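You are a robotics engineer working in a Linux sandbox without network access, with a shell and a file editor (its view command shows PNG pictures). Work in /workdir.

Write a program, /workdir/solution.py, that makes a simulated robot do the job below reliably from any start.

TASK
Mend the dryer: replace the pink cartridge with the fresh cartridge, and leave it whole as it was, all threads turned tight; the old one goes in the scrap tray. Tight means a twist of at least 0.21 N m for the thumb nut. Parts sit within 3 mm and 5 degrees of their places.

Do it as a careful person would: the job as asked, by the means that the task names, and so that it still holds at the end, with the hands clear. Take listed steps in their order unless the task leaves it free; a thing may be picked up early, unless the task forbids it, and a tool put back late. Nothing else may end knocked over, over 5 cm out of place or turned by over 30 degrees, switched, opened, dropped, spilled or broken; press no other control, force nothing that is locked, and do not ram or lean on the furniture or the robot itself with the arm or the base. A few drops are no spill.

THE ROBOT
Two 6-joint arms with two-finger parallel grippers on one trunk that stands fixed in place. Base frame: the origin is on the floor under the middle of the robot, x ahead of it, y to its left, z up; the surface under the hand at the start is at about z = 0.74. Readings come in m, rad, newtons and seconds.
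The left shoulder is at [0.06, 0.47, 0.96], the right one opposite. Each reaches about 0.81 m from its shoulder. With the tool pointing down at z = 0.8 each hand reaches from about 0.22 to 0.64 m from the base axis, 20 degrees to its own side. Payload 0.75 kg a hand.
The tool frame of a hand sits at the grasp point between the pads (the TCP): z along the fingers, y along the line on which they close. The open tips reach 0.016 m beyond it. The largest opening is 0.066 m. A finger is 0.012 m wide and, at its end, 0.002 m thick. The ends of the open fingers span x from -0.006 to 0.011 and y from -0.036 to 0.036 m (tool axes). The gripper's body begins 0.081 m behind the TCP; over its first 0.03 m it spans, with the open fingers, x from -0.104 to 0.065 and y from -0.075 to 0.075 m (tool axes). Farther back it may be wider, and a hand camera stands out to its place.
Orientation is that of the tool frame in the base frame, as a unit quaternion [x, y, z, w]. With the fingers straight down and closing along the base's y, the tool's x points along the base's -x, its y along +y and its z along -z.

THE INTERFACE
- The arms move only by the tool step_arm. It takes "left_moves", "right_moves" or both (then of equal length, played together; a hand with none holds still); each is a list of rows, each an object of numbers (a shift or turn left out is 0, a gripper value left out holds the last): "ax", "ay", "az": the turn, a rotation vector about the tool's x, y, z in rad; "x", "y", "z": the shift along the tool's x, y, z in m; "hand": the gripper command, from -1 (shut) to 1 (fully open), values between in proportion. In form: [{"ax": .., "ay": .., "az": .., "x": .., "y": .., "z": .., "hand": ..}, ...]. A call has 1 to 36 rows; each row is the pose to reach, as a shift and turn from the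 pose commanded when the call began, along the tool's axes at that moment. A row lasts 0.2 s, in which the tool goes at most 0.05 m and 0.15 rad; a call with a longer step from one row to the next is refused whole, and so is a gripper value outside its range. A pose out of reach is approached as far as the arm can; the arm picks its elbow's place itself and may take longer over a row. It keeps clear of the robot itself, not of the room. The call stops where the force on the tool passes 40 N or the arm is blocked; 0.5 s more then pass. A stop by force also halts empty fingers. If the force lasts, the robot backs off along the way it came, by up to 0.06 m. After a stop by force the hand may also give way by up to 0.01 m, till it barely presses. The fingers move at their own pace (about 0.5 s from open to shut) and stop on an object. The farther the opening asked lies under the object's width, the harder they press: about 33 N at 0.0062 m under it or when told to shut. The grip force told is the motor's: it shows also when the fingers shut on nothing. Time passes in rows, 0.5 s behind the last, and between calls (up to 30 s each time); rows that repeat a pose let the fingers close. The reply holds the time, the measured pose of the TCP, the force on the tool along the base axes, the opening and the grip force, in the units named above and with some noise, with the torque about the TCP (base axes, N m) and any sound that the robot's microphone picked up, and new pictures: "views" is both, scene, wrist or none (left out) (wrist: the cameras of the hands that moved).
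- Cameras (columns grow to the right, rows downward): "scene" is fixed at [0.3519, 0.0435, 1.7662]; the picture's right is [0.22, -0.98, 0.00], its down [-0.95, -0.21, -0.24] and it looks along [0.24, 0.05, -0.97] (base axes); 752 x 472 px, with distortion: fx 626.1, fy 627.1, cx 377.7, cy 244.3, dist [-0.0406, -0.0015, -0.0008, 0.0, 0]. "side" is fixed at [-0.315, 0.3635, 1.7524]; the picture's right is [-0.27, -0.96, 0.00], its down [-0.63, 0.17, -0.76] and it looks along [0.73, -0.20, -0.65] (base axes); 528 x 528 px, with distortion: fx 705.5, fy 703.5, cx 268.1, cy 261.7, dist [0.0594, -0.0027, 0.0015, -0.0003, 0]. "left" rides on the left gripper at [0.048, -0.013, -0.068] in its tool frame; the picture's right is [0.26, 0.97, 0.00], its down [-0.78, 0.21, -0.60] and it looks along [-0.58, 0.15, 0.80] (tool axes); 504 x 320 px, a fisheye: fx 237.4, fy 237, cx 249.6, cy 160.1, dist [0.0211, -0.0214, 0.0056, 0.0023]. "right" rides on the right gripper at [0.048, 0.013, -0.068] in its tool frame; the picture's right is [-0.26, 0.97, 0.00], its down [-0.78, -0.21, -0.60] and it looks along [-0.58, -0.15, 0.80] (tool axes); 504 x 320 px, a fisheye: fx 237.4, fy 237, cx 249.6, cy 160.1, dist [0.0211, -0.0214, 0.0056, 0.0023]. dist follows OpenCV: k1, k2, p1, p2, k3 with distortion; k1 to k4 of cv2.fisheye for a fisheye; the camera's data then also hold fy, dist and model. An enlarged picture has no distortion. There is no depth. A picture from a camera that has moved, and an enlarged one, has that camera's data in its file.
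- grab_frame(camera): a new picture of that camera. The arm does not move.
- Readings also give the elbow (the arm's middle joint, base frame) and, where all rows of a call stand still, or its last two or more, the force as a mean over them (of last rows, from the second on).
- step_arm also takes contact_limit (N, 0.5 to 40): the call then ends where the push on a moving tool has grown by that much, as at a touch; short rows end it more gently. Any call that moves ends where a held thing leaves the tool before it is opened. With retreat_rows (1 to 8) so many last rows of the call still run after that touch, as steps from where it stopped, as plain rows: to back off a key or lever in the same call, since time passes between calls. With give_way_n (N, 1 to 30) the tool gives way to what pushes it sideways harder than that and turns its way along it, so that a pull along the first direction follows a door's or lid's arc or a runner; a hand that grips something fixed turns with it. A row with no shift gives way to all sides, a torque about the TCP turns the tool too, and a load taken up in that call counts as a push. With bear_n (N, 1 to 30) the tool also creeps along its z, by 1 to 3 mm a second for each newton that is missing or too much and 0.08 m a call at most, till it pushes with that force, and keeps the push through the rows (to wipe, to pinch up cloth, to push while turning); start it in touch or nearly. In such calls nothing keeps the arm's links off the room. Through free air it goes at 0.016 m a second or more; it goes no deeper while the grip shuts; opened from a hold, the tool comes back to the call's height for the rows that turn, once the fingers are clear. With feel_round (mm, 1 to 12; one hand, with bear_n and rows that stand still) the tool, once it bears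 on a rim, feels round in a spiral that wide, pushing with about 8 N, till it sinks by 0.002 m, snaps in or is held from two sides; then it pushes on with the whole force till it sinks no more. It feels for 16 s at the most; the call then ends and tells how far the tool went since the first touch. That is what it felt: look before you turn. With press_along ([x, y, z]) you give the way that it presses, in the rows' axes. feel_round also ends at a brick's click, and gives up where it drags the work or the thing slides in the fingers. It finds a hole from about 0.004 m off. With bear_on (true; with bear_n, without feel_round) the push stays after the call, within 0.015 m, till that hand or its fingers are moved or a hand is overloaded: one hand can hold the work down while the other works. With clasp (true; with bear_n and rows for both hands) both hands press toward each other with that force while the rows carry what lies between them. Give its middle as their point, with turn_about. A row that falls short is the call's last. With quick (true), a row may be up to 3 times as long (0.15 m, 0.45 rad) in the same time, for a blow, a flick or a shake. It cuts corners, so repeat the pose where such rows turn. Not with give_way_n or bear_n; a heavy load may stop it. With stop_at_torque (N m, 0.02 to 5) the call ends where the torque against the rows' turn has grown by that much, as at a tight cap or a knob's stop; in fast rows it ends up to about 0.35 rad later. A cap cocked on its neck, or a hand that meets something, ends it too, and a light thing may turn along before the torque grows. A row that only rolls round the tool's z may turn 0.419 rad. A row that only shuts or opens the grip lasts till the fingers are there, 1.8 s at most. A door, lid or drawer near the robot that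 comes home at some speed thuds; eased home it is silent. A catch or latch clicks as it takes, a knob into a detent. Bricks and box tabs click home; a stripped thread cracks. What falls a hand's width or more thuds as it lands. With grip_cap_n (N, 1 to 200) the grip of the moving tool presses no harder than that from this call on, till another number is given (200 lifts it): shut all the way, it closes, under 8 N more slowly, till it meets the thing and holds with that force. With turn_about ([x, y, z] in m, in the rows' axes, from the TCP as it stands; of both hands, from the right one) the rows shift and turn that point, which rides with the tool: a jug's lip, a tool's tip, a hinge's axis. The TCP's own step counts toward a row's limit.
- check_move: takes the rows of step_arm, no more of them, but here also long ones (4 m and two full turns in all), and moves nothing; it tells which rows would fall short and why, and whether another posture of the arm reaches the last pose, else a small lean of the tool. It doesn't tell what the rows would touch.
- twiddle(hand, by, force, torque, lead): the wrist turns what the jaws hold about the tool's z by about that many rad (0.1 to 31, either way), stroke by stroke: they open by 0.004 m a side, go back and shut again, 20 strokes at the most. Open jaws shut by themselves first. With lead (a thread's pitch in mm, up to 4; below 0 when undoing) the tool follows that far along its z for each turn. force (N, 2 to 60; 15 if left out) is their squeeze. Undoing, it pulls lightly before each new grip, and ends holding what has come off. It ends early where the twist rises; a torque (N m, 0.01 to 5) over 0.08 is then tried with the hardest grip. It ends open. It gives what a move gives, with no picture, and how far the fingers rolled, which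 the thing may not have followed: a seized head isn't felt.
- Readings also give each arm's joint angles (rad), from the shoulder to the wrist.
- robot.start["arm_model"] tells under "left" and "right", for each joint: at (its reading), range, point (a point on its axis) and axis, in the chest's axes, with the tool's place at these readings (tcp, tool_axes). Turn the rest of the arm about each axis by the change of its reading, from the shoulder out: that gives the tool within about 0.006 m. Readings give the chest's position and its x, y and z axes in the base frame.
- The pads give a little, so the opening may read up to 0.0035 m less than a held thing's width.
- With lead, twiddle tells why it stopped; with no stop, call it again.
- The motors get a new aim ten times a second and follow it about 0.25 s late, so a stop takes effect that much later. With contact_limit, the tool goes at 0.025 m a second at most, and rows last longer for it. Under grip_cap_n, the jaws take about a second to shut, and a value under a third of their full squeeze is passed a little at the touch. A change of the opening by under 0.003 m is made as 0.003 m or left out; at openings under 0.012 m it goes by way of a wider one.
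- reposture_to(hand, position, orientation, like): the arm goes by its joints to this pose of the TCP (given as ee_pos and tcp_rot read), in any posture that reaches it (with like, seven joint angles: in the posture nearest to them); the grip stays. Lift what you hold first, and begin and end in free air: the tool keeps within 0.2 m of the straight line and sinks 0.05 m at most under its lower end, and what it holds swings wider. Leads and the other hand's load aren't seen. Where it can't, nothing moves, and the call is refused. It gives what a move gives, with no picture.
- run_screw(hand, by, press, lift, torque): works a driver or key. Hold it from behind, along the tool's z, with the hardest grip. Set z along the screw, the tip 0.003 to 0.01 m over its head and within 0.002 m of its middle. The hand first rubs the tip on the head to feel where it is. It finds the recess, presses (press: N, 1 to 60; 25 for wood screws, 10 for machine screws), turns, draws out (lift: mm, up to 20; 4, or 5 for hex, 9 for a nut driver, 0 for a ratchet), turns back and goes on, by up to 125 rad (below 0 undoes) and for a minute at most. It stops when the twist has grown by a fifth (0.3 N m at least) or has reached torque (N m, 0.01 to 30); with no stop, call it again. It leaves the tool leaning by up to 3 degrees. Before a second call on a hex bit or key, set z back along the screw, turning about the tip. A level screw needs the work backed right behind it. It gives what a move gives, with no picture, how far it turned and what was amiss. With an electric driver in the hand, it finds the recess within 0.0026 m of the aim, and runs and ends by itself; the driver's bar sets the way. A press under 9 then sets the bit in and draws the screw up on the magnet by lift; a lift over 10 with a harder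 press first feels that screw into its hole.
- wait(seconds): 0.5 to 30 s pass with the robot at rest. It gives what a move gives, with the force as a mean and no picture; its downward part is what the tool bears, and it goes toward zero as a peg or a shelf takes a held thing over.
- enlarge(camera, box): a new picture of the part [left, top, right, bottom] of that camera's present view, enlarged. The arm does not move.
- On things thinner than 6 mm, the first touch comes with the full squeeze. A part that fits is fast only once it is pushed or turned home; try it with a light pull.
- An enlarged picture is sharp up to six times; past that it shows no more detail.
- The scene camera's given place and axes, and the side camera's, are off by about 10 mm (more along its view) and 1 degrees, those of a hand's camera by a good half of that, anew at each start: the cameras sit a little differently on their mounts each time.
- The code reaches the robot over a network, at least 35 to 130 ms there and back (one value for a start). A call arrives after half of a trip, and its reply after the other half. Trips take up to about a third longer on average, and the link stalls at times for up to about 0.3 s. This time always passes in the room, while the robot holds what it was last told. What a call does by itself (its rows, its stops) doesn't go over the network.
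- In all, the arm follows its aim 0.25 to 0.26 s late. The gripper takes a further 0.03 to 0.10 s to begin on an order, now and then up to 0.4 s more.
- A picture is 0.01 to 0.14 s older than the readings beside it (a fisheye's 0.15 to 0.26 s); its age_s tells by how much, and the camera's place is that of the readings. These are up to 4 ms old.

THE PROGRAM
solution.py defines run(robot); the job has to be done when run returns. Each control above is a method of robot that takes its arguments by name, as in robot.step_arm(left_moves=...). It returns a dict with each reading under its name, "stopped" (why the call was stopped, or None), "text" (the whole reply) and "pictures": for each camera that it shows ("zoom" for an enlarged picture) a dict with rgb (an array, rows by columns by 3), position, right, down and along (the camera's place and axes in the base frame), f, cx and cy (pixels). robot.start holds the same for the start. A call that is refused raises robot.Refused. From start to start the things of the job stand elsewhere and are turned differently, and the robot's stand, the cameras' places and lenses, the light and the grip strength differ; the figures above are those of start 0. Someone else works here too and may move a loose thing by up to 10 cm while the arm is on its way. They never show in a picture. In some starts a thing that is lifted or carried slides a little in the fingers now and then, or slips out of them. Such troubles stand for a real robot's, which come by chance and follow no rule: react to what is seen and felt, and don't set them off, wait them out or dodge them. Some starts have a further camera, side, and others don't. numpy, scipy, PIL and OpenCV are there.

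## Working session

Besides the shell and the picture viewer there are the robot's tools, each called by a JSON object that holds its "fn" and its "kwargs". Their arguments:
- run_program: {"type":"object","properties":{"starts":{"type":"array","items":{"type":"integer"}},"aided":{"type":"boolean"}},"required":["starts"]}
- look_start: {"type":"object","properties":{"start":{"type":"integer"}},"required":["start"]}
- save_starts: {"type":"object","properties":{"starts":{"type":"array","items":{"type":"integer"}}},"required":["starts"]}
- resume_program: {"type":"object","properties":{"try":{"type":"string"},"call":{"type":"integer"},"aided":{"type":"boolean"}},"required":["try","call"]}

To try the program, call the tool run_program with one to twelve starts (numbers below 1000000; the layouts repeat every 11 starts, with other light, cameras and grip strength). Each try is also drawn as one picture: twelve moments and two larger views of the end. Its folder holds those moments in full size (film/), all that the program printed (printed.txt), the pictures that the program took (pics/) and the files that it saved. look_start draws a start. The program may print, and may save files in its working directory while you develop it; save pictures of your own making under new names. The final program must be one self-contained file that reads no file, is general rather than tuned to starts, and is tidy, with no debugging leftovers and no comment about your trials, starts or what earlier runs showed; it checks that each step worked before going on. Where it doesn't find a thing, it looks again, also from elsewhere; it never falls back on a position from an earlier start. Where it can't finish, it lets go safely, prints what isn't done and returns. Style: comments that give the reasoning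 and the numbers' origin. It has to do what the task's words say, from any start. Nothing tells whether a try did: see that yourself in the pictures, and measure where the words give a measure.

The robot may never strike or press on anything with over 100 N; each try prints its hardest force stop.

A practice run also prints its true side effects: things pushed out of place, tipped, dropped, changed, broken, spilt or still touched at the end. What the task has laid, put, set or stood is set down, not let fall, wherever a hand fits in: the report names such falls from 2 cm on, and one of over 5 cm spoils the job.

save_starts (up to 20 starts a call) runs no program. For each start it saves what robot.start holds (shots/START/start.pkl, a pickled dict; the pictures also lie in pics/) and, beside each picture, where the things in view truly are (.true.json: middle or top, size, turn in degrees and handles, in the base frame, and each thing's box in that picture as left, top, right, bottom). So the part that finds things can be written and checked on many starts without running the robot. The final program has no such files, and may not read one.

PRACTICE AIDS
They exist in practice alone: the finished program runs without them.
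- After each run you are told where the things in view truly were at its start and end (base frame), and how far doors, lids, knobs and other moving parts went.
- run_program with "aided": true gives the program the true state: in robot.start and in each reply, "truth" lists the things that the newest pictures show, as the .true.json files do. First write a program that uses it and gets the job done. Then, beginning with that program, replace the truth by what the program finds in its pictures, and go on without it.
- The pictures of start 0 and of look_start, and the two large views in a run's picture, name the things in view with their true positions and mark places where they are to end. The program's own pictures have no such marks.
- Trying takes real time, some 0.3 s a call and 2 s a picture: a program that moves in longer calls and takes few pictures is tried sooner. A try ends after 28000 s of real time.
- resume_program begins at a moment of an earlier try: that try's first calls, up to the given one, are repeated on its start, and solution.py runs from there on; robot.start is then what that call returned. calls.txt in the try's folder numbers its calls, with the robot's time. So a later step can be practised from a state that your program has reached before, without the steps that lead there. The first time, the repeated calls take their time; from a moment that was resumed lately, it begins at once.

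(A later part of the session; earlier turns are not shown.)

```bash
cd /workdir && cat src/f_plan.py
```

```text
# ---------------------------------------------------------------- choosing grips, places and paths

def tool_axes(heading, lean=0.0):
    """Fingers down and leaning toward the heading, the camera on the other side."""
    return turn(UP * heading) @ turn([0, np.pi - lean, 0])


def backed(tool, distance):
    return moved(tool, -distance * tool[:3, 2])


def nominal_hold(part, lean):
    """A part's pose in the tool frame when it is pinched in the middle of the finger tips.
    The upright nut is held on the tool's axis instead, so that the wrist alone can turn it.
    A fallen part is taken up to 4 mm nearer the hand, to keep the tips off the table."""
    pinch = (0 if part.upper is NUT and lean == 0 else 0.003, 0, 0.013)
    height = part.grip + 0.004 * np.cos(lean) * part.fallen
    return frame(None, pinch) @ inv(frame(tool_axes(0, lean), UP * height))


def gripper_points(hand, gap):
    """Points all over the gripper, some 20 mm apart, in the tool frame.  Its body is a cross whose spans
    the robot's description gives; the widths of the fingers and of the cross's arms were measured in pictures."""
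    def grid(*axes):
        return np.array(list(itertools.product(*axes)))

    def box(*spans):
        points = grid(*(np.linspace(a, b, int((b - a) / 20) + 2) for a, b in spans))
        return points[((points == points.min(0)) | (points == points.max(0))).any(1)]

    finger = np.vstack(np.linspace(grid((-2, 3, 8), (0, 2), [16]), grid((-26, 0, 26), (6, 36), [-48]), 6))
    finger += (0, 500 * gap, 0)
    rail, far_arm = box((-31, 31), (-75, 75), (-100, -62)), box((-115, -40), (-27, 27), (-146, -95))
    camera = box((35, 65), (-15, 15), (-115, -57)) + (0, 1000 * hand.eye[1, 3], 0)
    wrist = lathe([(45, z) for z in range(-240, -120, 19)], sides=14).points
    return np.vstack([np.vstack([finger, finger * (1, -1, 1), rail, far_arm, camera]) / 1000, wrist])


Place = namedtuple("Place", "kind pose")  # kind: "rod", "tray", "table", or "fallen" for all else
Posture = namedtuple("Posture", "cost tool")
Grip = namedtuple("Grip", "cost hand lean hold source")
Leg = namedtuple("Leg", "cost grip place")


class Bench:
    """What stands where, and how the hands can get at it."""

    OVER_ROD = ROD_TOP + 0.012  # a part's foot passes this high, so that a small slide does not snag it

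    def __init__(self, left, right):
        self.left, self.right = self.hands = left, right
        # Nut and lid tip upright by themselves from 68 and 80 degrees on, where their middles pass their rims.
        self.nut = Part("nut", NUT, NUT_UNDERSIDE, 0.1355, [(0.006, 0.0315), (0.0085, 0.0315)], (0, 90, 180), (45, 95))
        self.lid = Part("lid", LID, LID_UNDERSIDE, 0.108, [(0.02, 0.028), (0.01, 0.058)], (0, 90, 136, 180), (72, 136))
        self.jacket = Part("jacket", JACKET, JACKET_UNDERSIDE, 0.024, [(0.068, 0.056)])
        self.pink = Part("pink cartridge", CARTRIDGE, CARTRIDGE_UNDERSIDE, 0.031, [(0.054, 0.04)])
        self.fresh = Part("fresh cartridge", CARTRIDGE, CARTRIDGE_UNDERSIDE, 0.031, [(0.054, 0.04)])
        self.parts = [self.nut, self.lid, self.jacket, self.pink, self.fresh]
        self.survey = self.dryer = self.tray = None
        self.fixtures = TRUNK                                       # leaflet and walls follow
        self.foreign = self.clutter = np.zeros(Survey.CELLS, bool)  # unknown things, and those on the table

    def seat(self, part):
        return Place("rod", moved(self.dryer, UP * part.seat))

    def on_dryer(self, pose):
        """How far off the rod's axis a part's foot is, and how high."""
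        foot = pose[:3, 3] - self.dryer[:3, 3]
        return norm(foot[:2]), foot[2]

    def place_of(self, part):
        if part.on_rod:
            return Place("rod", part.pose)
        if (abs(apply(inv(self.tray), part.middle())[:2]) < (0.06, 0.055)).all():
            return Place("tray", part.pose)
        stands = part.pose[2, 2] > 0.99 and part.pose[2, 3] < TABLE_Z + 0.008
        return Place("table" if stands else "fallen", part.pose)

    def loose(self, but=None):
        """The parts that stand about, but for one and for what the hands hold."""
        return [part for part in self.parts if part.pose is not None and not part.lost
                and part not in (but, self.left.part, self.right.part)]

    def things(self, but=None, dryer=True):
        """The (pose, solid shape) of all that is known to stand about."""
        found = [(part.pose, part.hull) for part in self.loose(but) if dryer or not part.on_rod]
        found += [(self.dryer, DRYER_HULL)] * dryer + [(self.tray, TRAY_HULL), (np.eye(4), self.fixtures)]
        return [thing for thing in found if thing[0] is not None]

    @staticmethod
    def clearance(points, things):
        """The least distance from the things of a set of points, or of each of several sets."""
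        return np.min([piece.distance(apply(inv(pose), points)).min(-1) for pose, shape in things for piece in shape], 0)

    def headroom(self, points):
        """Likewise, the least height over the table.  Clutter counts as 85 mm high; goggles have 74."""
        floor = TABLE_Z + 0.085 * Survey.at(self.clutter, points)
        return (points[..., 2] - floor).min(-1)

    # ---- postures

    def joints_for(self, hand, tool):
        """The joints for a tool pose, with the elbow up and the wrist not flipped."""
        out = tool[:3, 3] - 0.2 * tool[:3, 2] - hand.chain.shoulder  # the wrist is 0.2 m behind the TCP
        waist = hand.chain.waist_way * np.arctan2(out[1], out[0])
        pitch = np.clip(angle_between(tool[:3, 2], out * (1, 1, 0)) - 0.4, 0.5, 1.6)
        joints = np.array([waist, 0.6, 1.3, 0.0, pitch, 0.0])
        unrolled = hand.chain.pose(joints)
        rest = swing(tool[:3, 2], unrolled[:3, 2]) @ tool[:3, :3]
        joints[5] = np.clip(hand.chain.roll_way * turn_vector(unrolled[:3, :3].T @ rest)[2], -3, 3)
        return hand.joints_for(tool, joints)

    def strain(self, hand, tool):
        """How awkward a tool pose is: a shoulder near its stop, a nearly straight elbow or wrist,
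        a twisted forearm, a long roll."""
        if norm(tool[:3, 3] - 0.2 * tool[:3, 2] - hand.chain.shoulder) > 0.61:  # upper arm and forearm
            return np.inf
        joints = self.joints_for(hand, tool)
        miss = untwist(inv(tool) @ hand.pose_at(joints))
        _, shoulder, elbow, forearm, wrist, roll = joints
        if norm(miss[:3]) > 0.002 or norm(miss[3:]) > 0.02 or wrist < 0.25 or abs(forearm) > 1.7 or abs(roll) > 2.9:
            return np.inf
        return (25 * max(0, shoulder - 1.1) + 3 * max(0, 0.75 - elbow) + 3 * max(0, 0.5 - wrist)
                + 0.2 * abs(forearm) + 0.15 * abs(roll))

    def opening(self, part):
        """Wide, so that the camera sees the part; less so round a fallen one, which may lie against something."""
        return min(0.066, part.width + (0.026 if part.pose[2, 2] > 0.99 else 0.014))

    def standoff(self, part):
        """How far back along the tool the finger tips are 20 mm clear of a part."""
        return 0.023 + (part.height - part.grip if part.pose[2, 2] > 0.9 else part.radius + 0.01)

    def lift(self, part, place):
        """How far a part rises to be clear of its place.  In a new posture the height is up to 20 mm unsure."""
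        if place.kind == "rod":
            return self.dryer[2, 3] + self.OVER_ROD - place.pose[2, 3]
        return 0.055 if place.kind == "tray" else 0.028

    def posture(self, hand, part, hold, place):
        """The best way round for a hand to hold a part at a place, or None."""
        axis, foot = place.pose[:3, 2], place.pose[:3, 3]
        across = np.cross(UP, foot - hand.chain.shoulder if abs(axis[2]) > 0.9 else axis)
        across = np.cross(axis, np.cross(across, axis))
        across /= norm(across)
        start = frame(np.column_stack([np.cross(across, axis), across, axis]), foot)
        pads = hold[1, :2]
        things = self.things(part, dryer=place.kind != "rod")
        points = gripper_points(hand, self.opening(part))
        floor = min(TABLE_Z, apply(place.pose, part.skin)[:, 2].min())
        best = Posture(np.inf, None)
        for spin in np.radians(sorted(range(-165, 181, 15), key=abs)):
            tool = start @ frame(turn(UP * (spin + np.arctan2(pads[0], pads[1])))) @ inv(hold)
            slant = angle_between(tool[:3, 2], -UP)
            cost = 0.75 * slant + 4 * max(0, slant - 0.8) + 2 * abs(tool[2, 1])  # best from above, pads upright
            cost += 6 * sum(abs(untwist(inv(tool) @ knock) / np.repeat((0.08, 0.3), 3)).max() < 1 for knock in hand.knocks)
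            if slant > 1.1 or cost >= best.cost or cost + self.strain(hand, tool) >= best.cost:
                continue
            poses = [tool, moved(tool, UP * self.lift(part, place)), backed(tool, self.standoff(part))]
            swept = np.vstack([apply(pose, points) for pose in poses])
            gap = self.clearance(swept, things)
            if gap < 0 or apply(tool, points)[:, 2].min() < floor + 0.001:
                continue
            cost += max(self.strain(hand, pose) for pose in poses)
            cost += 50 * max(0, 0.03 - gap) + 1000 * max(0, 0.009 - gap) + 12 * (self.headroom(swept) < -0.005)
            if cost < best.cost:
                best = Posture(cost, tool)
            if best.cost < 0.15 * abs(spin):  # no farther roll can do better
                break
        return None if best.tool is None else best

    # ---- who takes a part where

    def grips(self, part, source, for_rod):
        """The ways to take a part from a place, the straighter ones first.  On the rod the tool stays
        nearly upright, or its camera would not see the dryer.  A part that lies over is taken aslant,
        so that a swing of the hand from one side to the other rights it."""
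        sources = [source]
        if source.kind == "rod" or for_rod:
            leans = [0] if part is self.nut else [0, 5, 10]
        elif source.pose[2, 2] > 0.99:
            leans = [0, 15, 25, 30, 35, 40, 45, 55]
        else:
            leans = [sign * lean for lean in (0, 20, 35, 42, 48, 55, 70, 90, 105, 122, 130, 150, 180)
                     for sign in (1, -1)][1:-1]
            if part.either_end:
                sources.append(Place(source.kind, source.pose @ twist([0, 0, part.height, np.pi, 0, 0])))
        for lean, hand, source in itertools.product(np.radians(leans), self.hands, sources):
            hold = nominal_hold(part, lean)
            if take := self.posture(hand, part, hold, source):
                yield Grip(take.cost + 0.3 * (hand is self.right), hand, lean, hold, source)

    def leg(self, part, grips, targets):
        """The best way to carry a part to one of the targets in one go, or None."""
        best = None
        for grip in grips:
            if best and best.cost <= 1.5 * abs(grip.lean):
                break
            for rank, target in enumerate(targets):
                price = grip.cost + 0.5 * (rank > 0)
                give = (not best or price < best.cost) and self.posture(grip.hand, part, grip.hold, target)
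                if give and (not best or price + give.cost < best.cost):
                    best = Leg(price + give.cost, grip, target)
        return best

    def direct(self, part, source, targets):
        return self.leg(part, self.grips(part, source, targets[0].kind == "rod"), targets)

    def tray_places(self):
        """The middle, and a spot toward each shoulder that leaves a cartridge 15 mm to the walls."""
        spots = [np.zeros(3)]
        for hand in (self.left, self.right):
            toward = apply(inv(self.tray), hand.chain.shoulder) * (1, 1, 0)
            spots.append(toward / abs(toward).max() * 0.02)
        return [Place("tray", standing(apply(self.tray, spot) + UP * TRAY_FLOOR)) for spot in spots]

    def free_spots(self, part):
        """Spots of bare table with their price, the handiest first and each 30 mm from those before."""
        spots = np.array([(x, y, TABLE_Z) for x in np.arange(0.26, 0.8, 0.02) for y in np.arange(-0.5, 0.8, 0.02)])

        def apart(position):
            return norm((spots - position)[:, :2], axis=1)

        room = Survey.at(self.survey.room, spots)
        nearest = np.min([apart(other.middle()) for other in self.loose(part)]
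                         + [apart(self.dryer[:3, 3]), apart(self.tray[:3, 3]) - 0.05], 0)
        target = self.targets(part)[0]
        cost = apart(part.middle()) + apart(target.pose[:3, 3])
        cost += 8 * (0.13 - nearest).clip(0) + 4 * (0.08 - room).clip(0) + 6 * (0.35 - spots[:, 0]).clip(0)
        if target.kind == "rod" and part is not self.fresh:  # keep out of the cartridges' way
            cost += sum(2 * (0.25 - apart(busy[:3, 3])).clip(0) for busy in (self.tray, self.fresh.pose))
        if target.kind == "rod" or part.on_rod:  # upright, a hand gets 0.59 m from its shoulder
            cost[np.minimum(*(apart(hand.chain.shoulder) for hand in self.hands)) > 0.58] = np.inf
        cost[(nearest < 0.085) | (room < part.radius + 0.025)] = np.inf
        while np.isfinite(cost).any():
            spot, price = spots[cost.argmin()], cost.min()
            cost[apart(spot) < 0.03] = np.inf
            yield spot, price

    def stopover(self, part, grips):
        """A leg to a spot of bare table from which the part can go on to where it belongs, or None."""
        found = []
        for spot, price in itertools.islice(self.free_spots(part), 60):
            place = Place("table", standing(spot))
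            there = self.leg(part, grips, [place])
            if there and (onward := self.direct(part, place, self.targets(part))):
                found.append(there._replace(cost=there.cost + onward.cost + 4 * price))
            if len(found) == 3:
                break
        return min(found, key=lambda leg: leg.cost, default=None)

    def tumble(self, part, grips):
        """A leg that turns a fallen part as far as one swing of the hand can, or None.  The part then
        tips upright by itself, or lies so that the next swing will right it; at worst it only gets more room."""
        spots = [spot for spot, _ in itertools.islice(self.free_spots(part), 12)]
        now = angle_between(part.pose[:3, 2], UP)
        tilts = [np.pi / 2] if part.either_end else [stage for stage in part.stages if stage < now - 0.2] + [now]
        for tilt, spot, heading in itertools.product(tilts, spots, np.arange(8) * np.pi / 4):
            place = Place("fallen", part.resting(spot, tilt, heading))
            there = self.leg(part, grips, [place])
            onward = Place("table", part.resting(spot, max([0] + [s for s in part.stages if s < tilt - 0.2]), heading))
            if there and (tilt < 1.5 or self.direct(part, place, [onward])):
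                return there
        return None

    def targets(self, part):
        return self.tray_places() if part is self.pink else [self.seat(part)]

    def aside(self, part, grips):
        """A leg that ends on the table."""
        leg = self.stopover(part, grips) or part.fallen and self.tumble(part, grips)
        if not leg:
            raise Trouble(f"no hand can take the {part.name} where it has to go")
        return leg

    def plan(self, part, goal):
        """The next leg of a part's way to the "table", the "tray" or the "rod"."""
        source = self.place_of(part)
        return (goal != "table" and self.direct(part, source, self.targets(part))
                or self.aside(part, list(self.grips(part, source, False))))

    # ---- paths

    def travel(self, hand, goal):
        """Takes the hand to a pose by the lowest path that keeps 30 mm from everything, or less where
        its ends have less.  It also keeps the elbow bent, since a straight one reads friction as a blow."""
        hand.error = hand.nearest_fix(self.joints_for(hand, goal))[0]
        end, start = self.joints_for(hand, goal), hand.pose
        points = gripper_points(hand, hand.gap)
        if hand.part:
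            points = np.vstack([points, apply(hand.hold, hand.part.skin[::3])])
        things = self.things()

        def spare(path):
            poses = np.array([hand.pose_at(joints) for joints in path])
            swept = np.array([apply(pose, points) for pose in poses])
            room = np.minimum(self.clearance(swept, things), self.headroom(swept) + 0.008)
            wanted = np.min([room[k] - 0.002 + 0.2 * norm(poses[:, :3, 3] - poses[k, :3, 3], axis=1) for k in (0, -1)], 0)
            if room.min() < min(0.004, wanted.min()):
                return -np.inf
            bend = path[:, 2].min() - min(0.62, path[0, 2], path[-1, 2]) + 0.03
            return min((room - wanted.clip(max=0.03)).min(), 0.1 * bend)

        def by_joints(a, b):
            count = int(max(abs(b - a).sum() / 0.1, abs(b - a)[:3].sum() * 0.7 / 0.025)) + 1
            return list(np.linspace(a, b, count + 1)[1:])

        sideways = np.cross(UP, goal[:3, 3] - start[:3, 3])
        sideways /= max(norm(sideways), 1e-6)
        best = (-np.inf, None)
        for rise, detour in itertools.product((0, 0.025, 0.05, 0.09, 0.13, 0.18), (0, 0.07, -0.07, 0.14, -0.14)):
            height = max(start[2, 3], goal[2, 3]) + rise
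            up = [hand.joints] + hand.straight(hand.joints, moved(start, UP * (height - start[2, 3])), 0.02)
            down = ([end] + hand.straight(end, moved(goal, UP * (height - goal[2, 3])), 0.02))[::-1]
            middle = (up[-1] + down[0]) / 2
            if detour:
                middle = hand.joints_for(moved(hand.pose_at(middle), detour * sideways), middle)
            corners = up + [middle] + down
            path = [joints for a, b in zip(corners, corners[1:]) for joints in by_joints(a, b)]
            best = max(best, (spare(np.array([hand.joints] + path)), path), key=lambda option: option[0])
            if best[0] >= 0:
                break
        if best[1] is None:
            raise Trouble(f"there is no clear path for the {hand.side} hand")
        hand.follow(hand.thinned(best[1]))

    def hover(self, hand, heading=0.5):
        """Takes the hand above the leaflet's top.  As it stands, this parks it close to its shoulder and
        swung to the left: that takes the left hand off the work and the right one away from the wall."""
        position = hand.chain.shoulder + (0.3 * np.cos(heading), 0.3 * np.sin(heading), 0.11)
        if norm(hand.pose[:3, 3] - position) > 0.04:
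            self.travel(hand, frame(tool_axes(heading), position))
```

```bash
cd /workdir && sed -n 1,290p src/g_job.py
```

```text
# ---------------------------------------------------------------- finding things

class Finder(Bench):
    """Keeps the bench's picture of the world true."""

    def __init__(self, robot):
        super().__init__(Hand(robot, "left"), Hand(robot, "right"))
        self.robot = robot
        self.scene = View(robot.start["pictures"]["scene"]).pose
        self.covered = None  # the cells that the parts hid in the first survey

    def overview(self):
        height, width = self.robot.start["pictures"]["scene"]["rgb"].shape[:2]
        return View(self.robot.enlarge(camera="scene", box=[0, 0, width, height])["pictures"]["zoom"], self.scene)

    def vantages(self):
        """The table from one place after another, each with the hand that looks: the scene camera
        first, with the arms out of its way, then the hands from high up."""
        for hand in self.hands:
            self.hover(hand)
        yield None, Survey(self.overview())
        for hand, heading in ([(self.left, heading) for heading in (-0.3, -0.9, 0.3, 0.9)]
                              + [(self.right, heading) for heading in (0.9, 0.3)]):
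            self.hover(self.left if hand is self.right else self.right)
            self.hover(hand, heading)
            view = hand.look(0.6, 0.3)
            view.pose = hand.camera
            yield hand, Survey(view)

    def close_up(self, camera, pose, point):
        """The 0.18 m around a point, enlarged.  A hand's fisheye maps angles, the scene camera tangents."""
        lens = self.robot.start["pictures"][camera]
        ray = apply(inv(pose), point)
        scale = 1 / ray[2] if camera == "scene" else np.arctan2(norm(ray[:2]), ray[2]) / norm(ray[:2])
        half, size = lens["f"] * 0.09 / norm(ray), np.array(lens["rgb"].shape[1::-1])
        middle = np.clip((lens["cx"], lens["cy"]) + lens["f"] * scale * ray[:2], half, size - half)
        box = [int(v) for v in (*(middle - half), *(middle + half))]
        return View(self.robot.enlarge(camera=camera, box=box)["pictures"]["zoom"], pose)

    def whole_dryer(self):
        return (BASE[:3] + [lathe([(28, 24), (28, 114)])]
                + [piece.raised(part.seat) for part in (self.lid, self.nut) for piece in part.upper])

    def find_tray(self, top):
        tray = top.find(TRAY, top.islands(top.yellow, 0.06, 0.02, 1), np.arange(8) * np.pi / 8)
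        self.tray = self.tray if tray is None else tray

    def look_round(self):
        """Finds dryer, fresh cartridge, tray and leaflet."""
        for _, top in self.vantages():
            self.survey = self.survey or top
            if self.dryer is None:
                navy = (top.blue > 0.12) & (top.light < -0.45) & (top.red < 0.08)
                self.dryer = top.find(self.whole_dryer(), top.islands(navy, 0.05, 0.024), np.arange(8) * np.pi / 8)
            if self.dryer is not None and self.fresh.pose is None:
                blue = top.azure & (norm(top.grid - self.dryer[:2, 3], axis=2) > 0.065)
                self.fresh.pose = top.find(CARTRIDGE, top.islands(blue, 0.02, 0.04))
            if self.tray is None:
                self.find_tray(top)
            if self.fresh.pose is not None and self.tray is not None:
                break
        else:
            raise Trouble("the dryer, the fresh cartridge or the tray is not to be seen")
        self.fixtures = TRUNK + self.survey.leaflet(self.dryer[:3, 3])
        for part in (self.nut, self.lid, self.jacket, self.pink):
            part.pose, part.on_rod, part.doubt = self.seat(part).pose, True, ON_THE_ROD

    def meet_dryer(self):
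        """Finds the dryer with the hand camera.  It is bolted down, so it is the landmark from now on."""
        hand = self.left
        hand.find_eye()
        out = self.dryer[:3, 3] - hand.chain.shoulder
        doubt = spread(0.02, 0.02, 0.0005, 0.001, 0.001, 0.04)
        for swivel, height in ((0, 0.22), (0.8, 0.24), (-0.8, 0.24)):
            axes = tool_axes(np.arctan2(out[1], out[0]) + swivel)
            self.travel(hand, frame(axes, self.dryer[:3, 3] + height * UP + 0.04 * axes[:, 0]))
            view = hand.look(0.55, 0.1)
            # From far off the square base looks the same after a quarter turn.
            found = max((hand.sight(view, self.whole_dryer(), self.dryer @ standing(np.zeros(3), yaw), doubt,
                                    tries=24, reach=60) for yaw in (0, np.pi / 2)), key=lambda s: s.score)
            if found.score > CLEAR:
                break
        else:
            raise Trouble("the hand camera does not find the dryer")
        # Once the dryer is the landmark, all that is left unsure is what the picture leaves open.
        hand.believe(found._replace(doubt=spread(0.001, 0.001, 0.001, 0.005, 0.005, 0.005)))
        offset = (found.pose - self.dryer)[:3, 3] * (1, 1, 0)
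        self.scene = self.survey.view.pose = moved(self.scene, offset)
        self.survey, self.tray = Survey(self.survey.view), moved(self.tray, offset)
        yaw = np.arctan2(found.pose[1, 0], found.pose[0, 0])
        # Half a turn changes only the side of the nozzles, and there the table is not bare.
        self.dryer = min((standing(found.pose[:3, 3], yaw + half) for half in (0, np.pi)),
                         key=lambda pose: Survey.at(self.survey.room, apply(pose, NOZZLE_TIPS)).sum())
        for part in self.parts:
            part.pose = self.seat(part).pose if part.on_rod else moved(part.pose, offset)

    def map_room(self):
        """Notes what else stands about.  A second picture shows what the parked left arm hid in the first."""
        self.fixtures = TRUNK + self.survey.leaflet(self.dryer[:3, 3]) + self.survey.walls(self.dryer)
        known, second = self.things() + [(self.tray, TRAY)], Survey(self.overview())
        self.foreign = self.survey.foreign([thing for thing in known if thing[1] is not self.fixtures])
        self.clutter = self.survey.foreign(known) & second.foreign(known) & (self.survey.table_top() | second.table_top())
        self.covered = self.survey.hidden([(part.pose, part.hull) for part in self.parts], 0.01)

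    def sight_dryer(self, hand, view):
        mounted = [(part.pose, part.hull) for part in self.parts if part.on_rod and part is not hand.part]
        found = hand.sight(view, BASE, self.dryer, np.zeros((6, 6)), mounted)
        if found.score > CLEAR:
            hand.believe(found)
        return found.score > CLEAR

    def sight_part(self, hand, part):
        """Looks for a part where it should be, and takes the news."""
        view = hand.look()
        if part.on_rod:
            self.sight_dryer(hand, view)
            part.pose = moved(self.dryer, UP * self.on_dryer(part.pose)[1])
        others = [(other.pose, other.hull) for other in self.parts
                  if other is not part and not (other.on_rod and part.on_rod)]
        # The small black nut shows its tilt poorly, and on the dryer the base's rims pass for a part's foot.
        vague = part.on_rod or part is self.nut and part.doubt is not LEANING and abs(part.pose[2, 2]) > 0.9
        found = hand.sight(view, part.shape(), part.pose, part.own_doubt(part.pose, part.doubt), others,
                           anchor=UP * 0.8 * part.height if vague else None)
        if found.score < SEEN + 0.05 * bool(part.unproven) or norm(found.error[:3]) > 0.025:
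            raise Trouble(f"the {part.name} is not where it was")
        if part is self.nut and part.unproven and not part.on_rod:
            if not collar_agrees(view, inv(hand.corrected(hand.read, found.error) @ hand.eye) @ found.pose):
                raise Trouble("the nut lies the other way round")
        hand.believe(found)
        if found.score > SURE + 0.1:
            part.unproven.clear()
        part.pose, part.doubt = found.pose, ON_THE_ROD if part.on_rod else SEEN_CLOSE

    def sight_hold(self, hand, view):
        """Measures how the part sits in the fingers: the pads centre it, but it can slide and swing between them.
        A long slide is rare, so it has to fit clearly better."""
        about_pads, best = carry_over(inv(hand.hold) @ frame(None, (0, 0, 0.013))), None
        for play in (1, 3):
            doubt = spread(0.002 * play, 0.0007, 0.003 * play, 0.015, 0.06 * play, 0.01)
            doubt = about_pads @ doubt @ about_pads.T + spread(0, 0, 0, 0, 0, 0.4)
            fit = match(view, hand.part.shape(), inv(hand.eye) @ hand.hold, doubt, hand.in_the_way()[:1],
                        tries=16 * play)
            if not best or fit.score > best.score + 0.07:
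                best = fit
            if best.score > SURE:
                break
        if best.score > SEEN:
            hand.hold = hand.eye @ best.pose
        return best.score > SEEN

    # ---- a part that has slipped or has been moved

    def suspects(self, part, hand, top):
        """The spots that show something new which no known thing accounts for, the likeliest first, and how
        likely each cell is to show the part.  New is what differs from the first survey or, where that has
        no bare table to compare with, what has edges."""
        known = self.things(part) + [(hand.pose, fingers(hand.gap, whole=True))] if hand else self.things(part)[:-1]
        changed = np.zeros(top.CELLS, bool) if hand else top.changes(self.survey) & ~self.covered
        unknown = top.seen if hand else self.covered
        cells = ((changed | unknown) & ~top.hidden(known, 0.01 if hand else 0.005)) * np.where(self.foreign, 0.35 * (not hand), 1)
        size = max(part.radius, part.height / 2)
        merit = cv2.GaussianBlur((cells * (changed | (top.steep > 0.03))).astype(np.float32), (0, 0), 0.6 * size / top.CELL)
        away = norm(top.grid - part.middle()[:2], axis=2)
        merit *= (merit > 0.1) * (merit >= cv2.dilate(merit, top.disc(0.01))) / (1 + (away / 0.3)**2)
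        return top.peaks(merit, size, min(part.radius, part.height / 2), 6), cells

    def search(self, part):
        """Finds a part anew, and tells whether that is beyond doubt.  If it was lost over the rod or
        shows nowhere else, it has likely slid back down the rod, where it shows poorly from afar."""
        seat, best = self.seat(part).pose @ frame(None, UP * 0.005 * (part is self.nut)), (0.0, None)
        for hand, top in self.vantages():
            if not hand:
                self.find_tray(top)
            score, pose = self.scan(part, hand, top)
            if score > best[0]:
                best = score, self.borne(part, pose, top.view.pose)
            if (self.next_on_rod(part) and not part.misses(seat)
                    and best[0] < (SURE if self.on_dryer(part.pose)[0] < 0.015 else SEEN)):
                best = CLEAR, (seat, ON_THE_ROD)
            if best[0] >= CLEAR:
                break
        if best[0] < SEEN / 2:
            raise Trouble(f"the {part.name} is nowhere to be seen")
        part.pose, part.doubt = best[1]
        part.lost, part.on_rod = False, part.pose is seat
        part.unproven.append(part.pose)
        return best[0] > SURE

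    def scan(self, part, hand, top):
        """The best (score, pose) on the suspect spots: first for each way in which the part can rest
        on a table, then, on the likeliest two, for any tilt, since it may lean on something."""
        spots, cells = self.suspects(part, hand, top)
        views, best = {}, (0.0, None)
        any_tilt = np.radians(np.arange(22.5, 90 if part.either_end else 180, 22.5))
        for index, leaning in [(i, False) for i in range(len(spots))] + [(i, True) for i in range(len(spots[:2]))]:
            if best[0] > (CLEAR + 0.05 if leaning else SURE):
                break
            if index not in views:
                views[index] = self.close_up(hand.side if hand else "scene", top.view.pose, spots[index] + UP * part.radius)
            for tilt in any_tilt if leaning else part.rests:
                count = 1 if np.sin(tilt) < 0.1 else 12 if part.either_end and not leaning else 24
                for heading in np.arange(count) * np.pi / 12:
                    score, pose = self.try_pose(views[index], part, part.resting(spots[index], tilt, heading), leaning)
                    if score > best[0]:  # it has to cover cells that may show it, too
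                        under = top.hidden([(pose, part.hull)], 0)
                        score *= min(1, cells[under].mean() / 0.5)
                        if part.upper is CARTRIDGE:  # the two differ only in colour, and their caps not even in that
                            own, other = (top.azure, top.pink) if part is self.fresh else (top.pink, top.azure)
                            score *= own[under].sum() >= other[under].sum()
                        best = max(best, (score, pose), key=lambda option: option[0])
        return best

    def next_on_rod(self, part):
        below = {self.nut: [self.lid], self.lid: [self.jacket], self.jacket: [self.pink, self.fresh]}.get(part)
        return any(other.on_rod for other in below) if below else not any(other.on_rod for other in self.parts)

    def try_pose(self, view, part, pose, leaning):
        """How well a part fits the picture near a pose, and where.  A leaning pose has to fit a little better."""
        to_camera, tip = inv(view.pose), 0.15 if leaning else 0.03
        doubt = part.own_doubt(pose, spread(0.02, 0.02, 0.015, tip, tip, 0.15))
        blockers = [(to_camera @ where, shape) for where, shape in self.things(part)[:-1]]
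        reach = int(view.f * 0.02 / norm((to_camera @ pose)[:3, 3]))
        fit = match(view, part.shape(pose), to_camera @ pose, doubt, blockers, tries=0, reach=reach)
        pose = view.pose @ fit.pose
        score = fit.score - 0.1 * part.misses(pose) - 0.05 * leaning
        if part is self.nut and not collar_agrees(view, fit.pose):
            score *= 0.5
        return score, pose

    def borne(self, part, pose, camera):
        """From afar the distance is unsure, so the part is slid along the line of sight until it rests
        on the table or on what stands there.  Gives its pose and doubt."""
        middle, things = part.middle(pose), self.things(part)
        ray = camera[:3, 3] - middle
        tilt = angle_between(pose[:3, 2], UP)
        rest = min(part.rests, key=lambda rest: abs(rest - tilt))
        leaning = abs(rest - tilt) > 0.12
        pose = part.resting(middle, tilt if leaning else rest, np.arctan2(pose[1, 2], pose[0, 2]))
        pose = moved(pose, middle - part.middle(pose))
        for height in np.arange(0, 0.04, 0.004):
            pose = moved(pose, ray / ray[2] * (TABLE_Z + height - apply(pose, part.skin)[:, 2].min()))
            gap = self.clearance(apply(pose, part.skin), things)
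            if gap > -0.005:
                break
        return pose, LEANING if leaning or gap < 0.004 else SEEN_FROM_AFAR


# ---------------------------------------------------------------- the job

class Job(Finder):
    PITCH = 0.00125  # the rod is an M8
    TIGHT = 0.33     # N m beyond friction: 0.21 is asked, and the gears may swallow a quarter
    ROLL = 2.7       # a stroke goes from -ROLL to ROLL of the wrist's 3.05

    def __init__(self, robot):
        super().__init__(robot)
        self.steps = ([(part, "table") for part in (self.nut, self.lid, self.jacket)] + [(self.pink, "tray")]
                      + [(part, "rod") for part in (self.fresh, self.jacket, self.lid, self.nut)] + [(self.pink, "tray")])

    # ---- picking up

    def approach(self, part, grip):
        """Brings the open hand before a part and looks at it.  Gives the tool's pose for the grip,
        or None if the part lies so differently that a new plan is called for."""
        hand, part.pose = grip.hand, grip.source.pose
        self.hover(self.right if hand is self.left else self.left)
        if not hand.eye_known:
            hand.find_eye()
        grasp = self.posture(hand, part, grip.hold, grip.source).tool
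        hand.open(self.opening(part))
        self.travel(hand, backed(grasp, self.standoff(part) + 2 * np.sqrt(part.doubt[0, 0])))
        self.sight_part(hand, part)
        shift = norm(part.middle() - part.middle(grip.source.pose))
        tilt = angle_between(part.pose[:3, 2], grip.source.pose[:3, 2])
        grasp = carried(grasp, grip.source.pose, part.pose)
        return grasp if shift < 0.015 and tilt < 0.15 and np.isfinite(self.strain(hand, grasp)) else None

    def pick(self, part, grip):
        """Takes a part and lifts it clear; False if that needs a new plan."""
        hand, grasp = grip.hand, self.approach(part, grip)
        if grasp is None:
            return False
        near = backed(grasp, self.standoff(part) - 0.012)
        hand.line(near)
        hand.settle(near, within=0.0015)
        hand.line(grasp)
        for _ in range(3):
            if hand.borne > 7 and not part.on_rod:  # the finger tips are on the table
                grasp = moved(grasp, UP * (hand.pose[2, 3] - grasp[2, 3] + 0.002))
                hand.relax()
```

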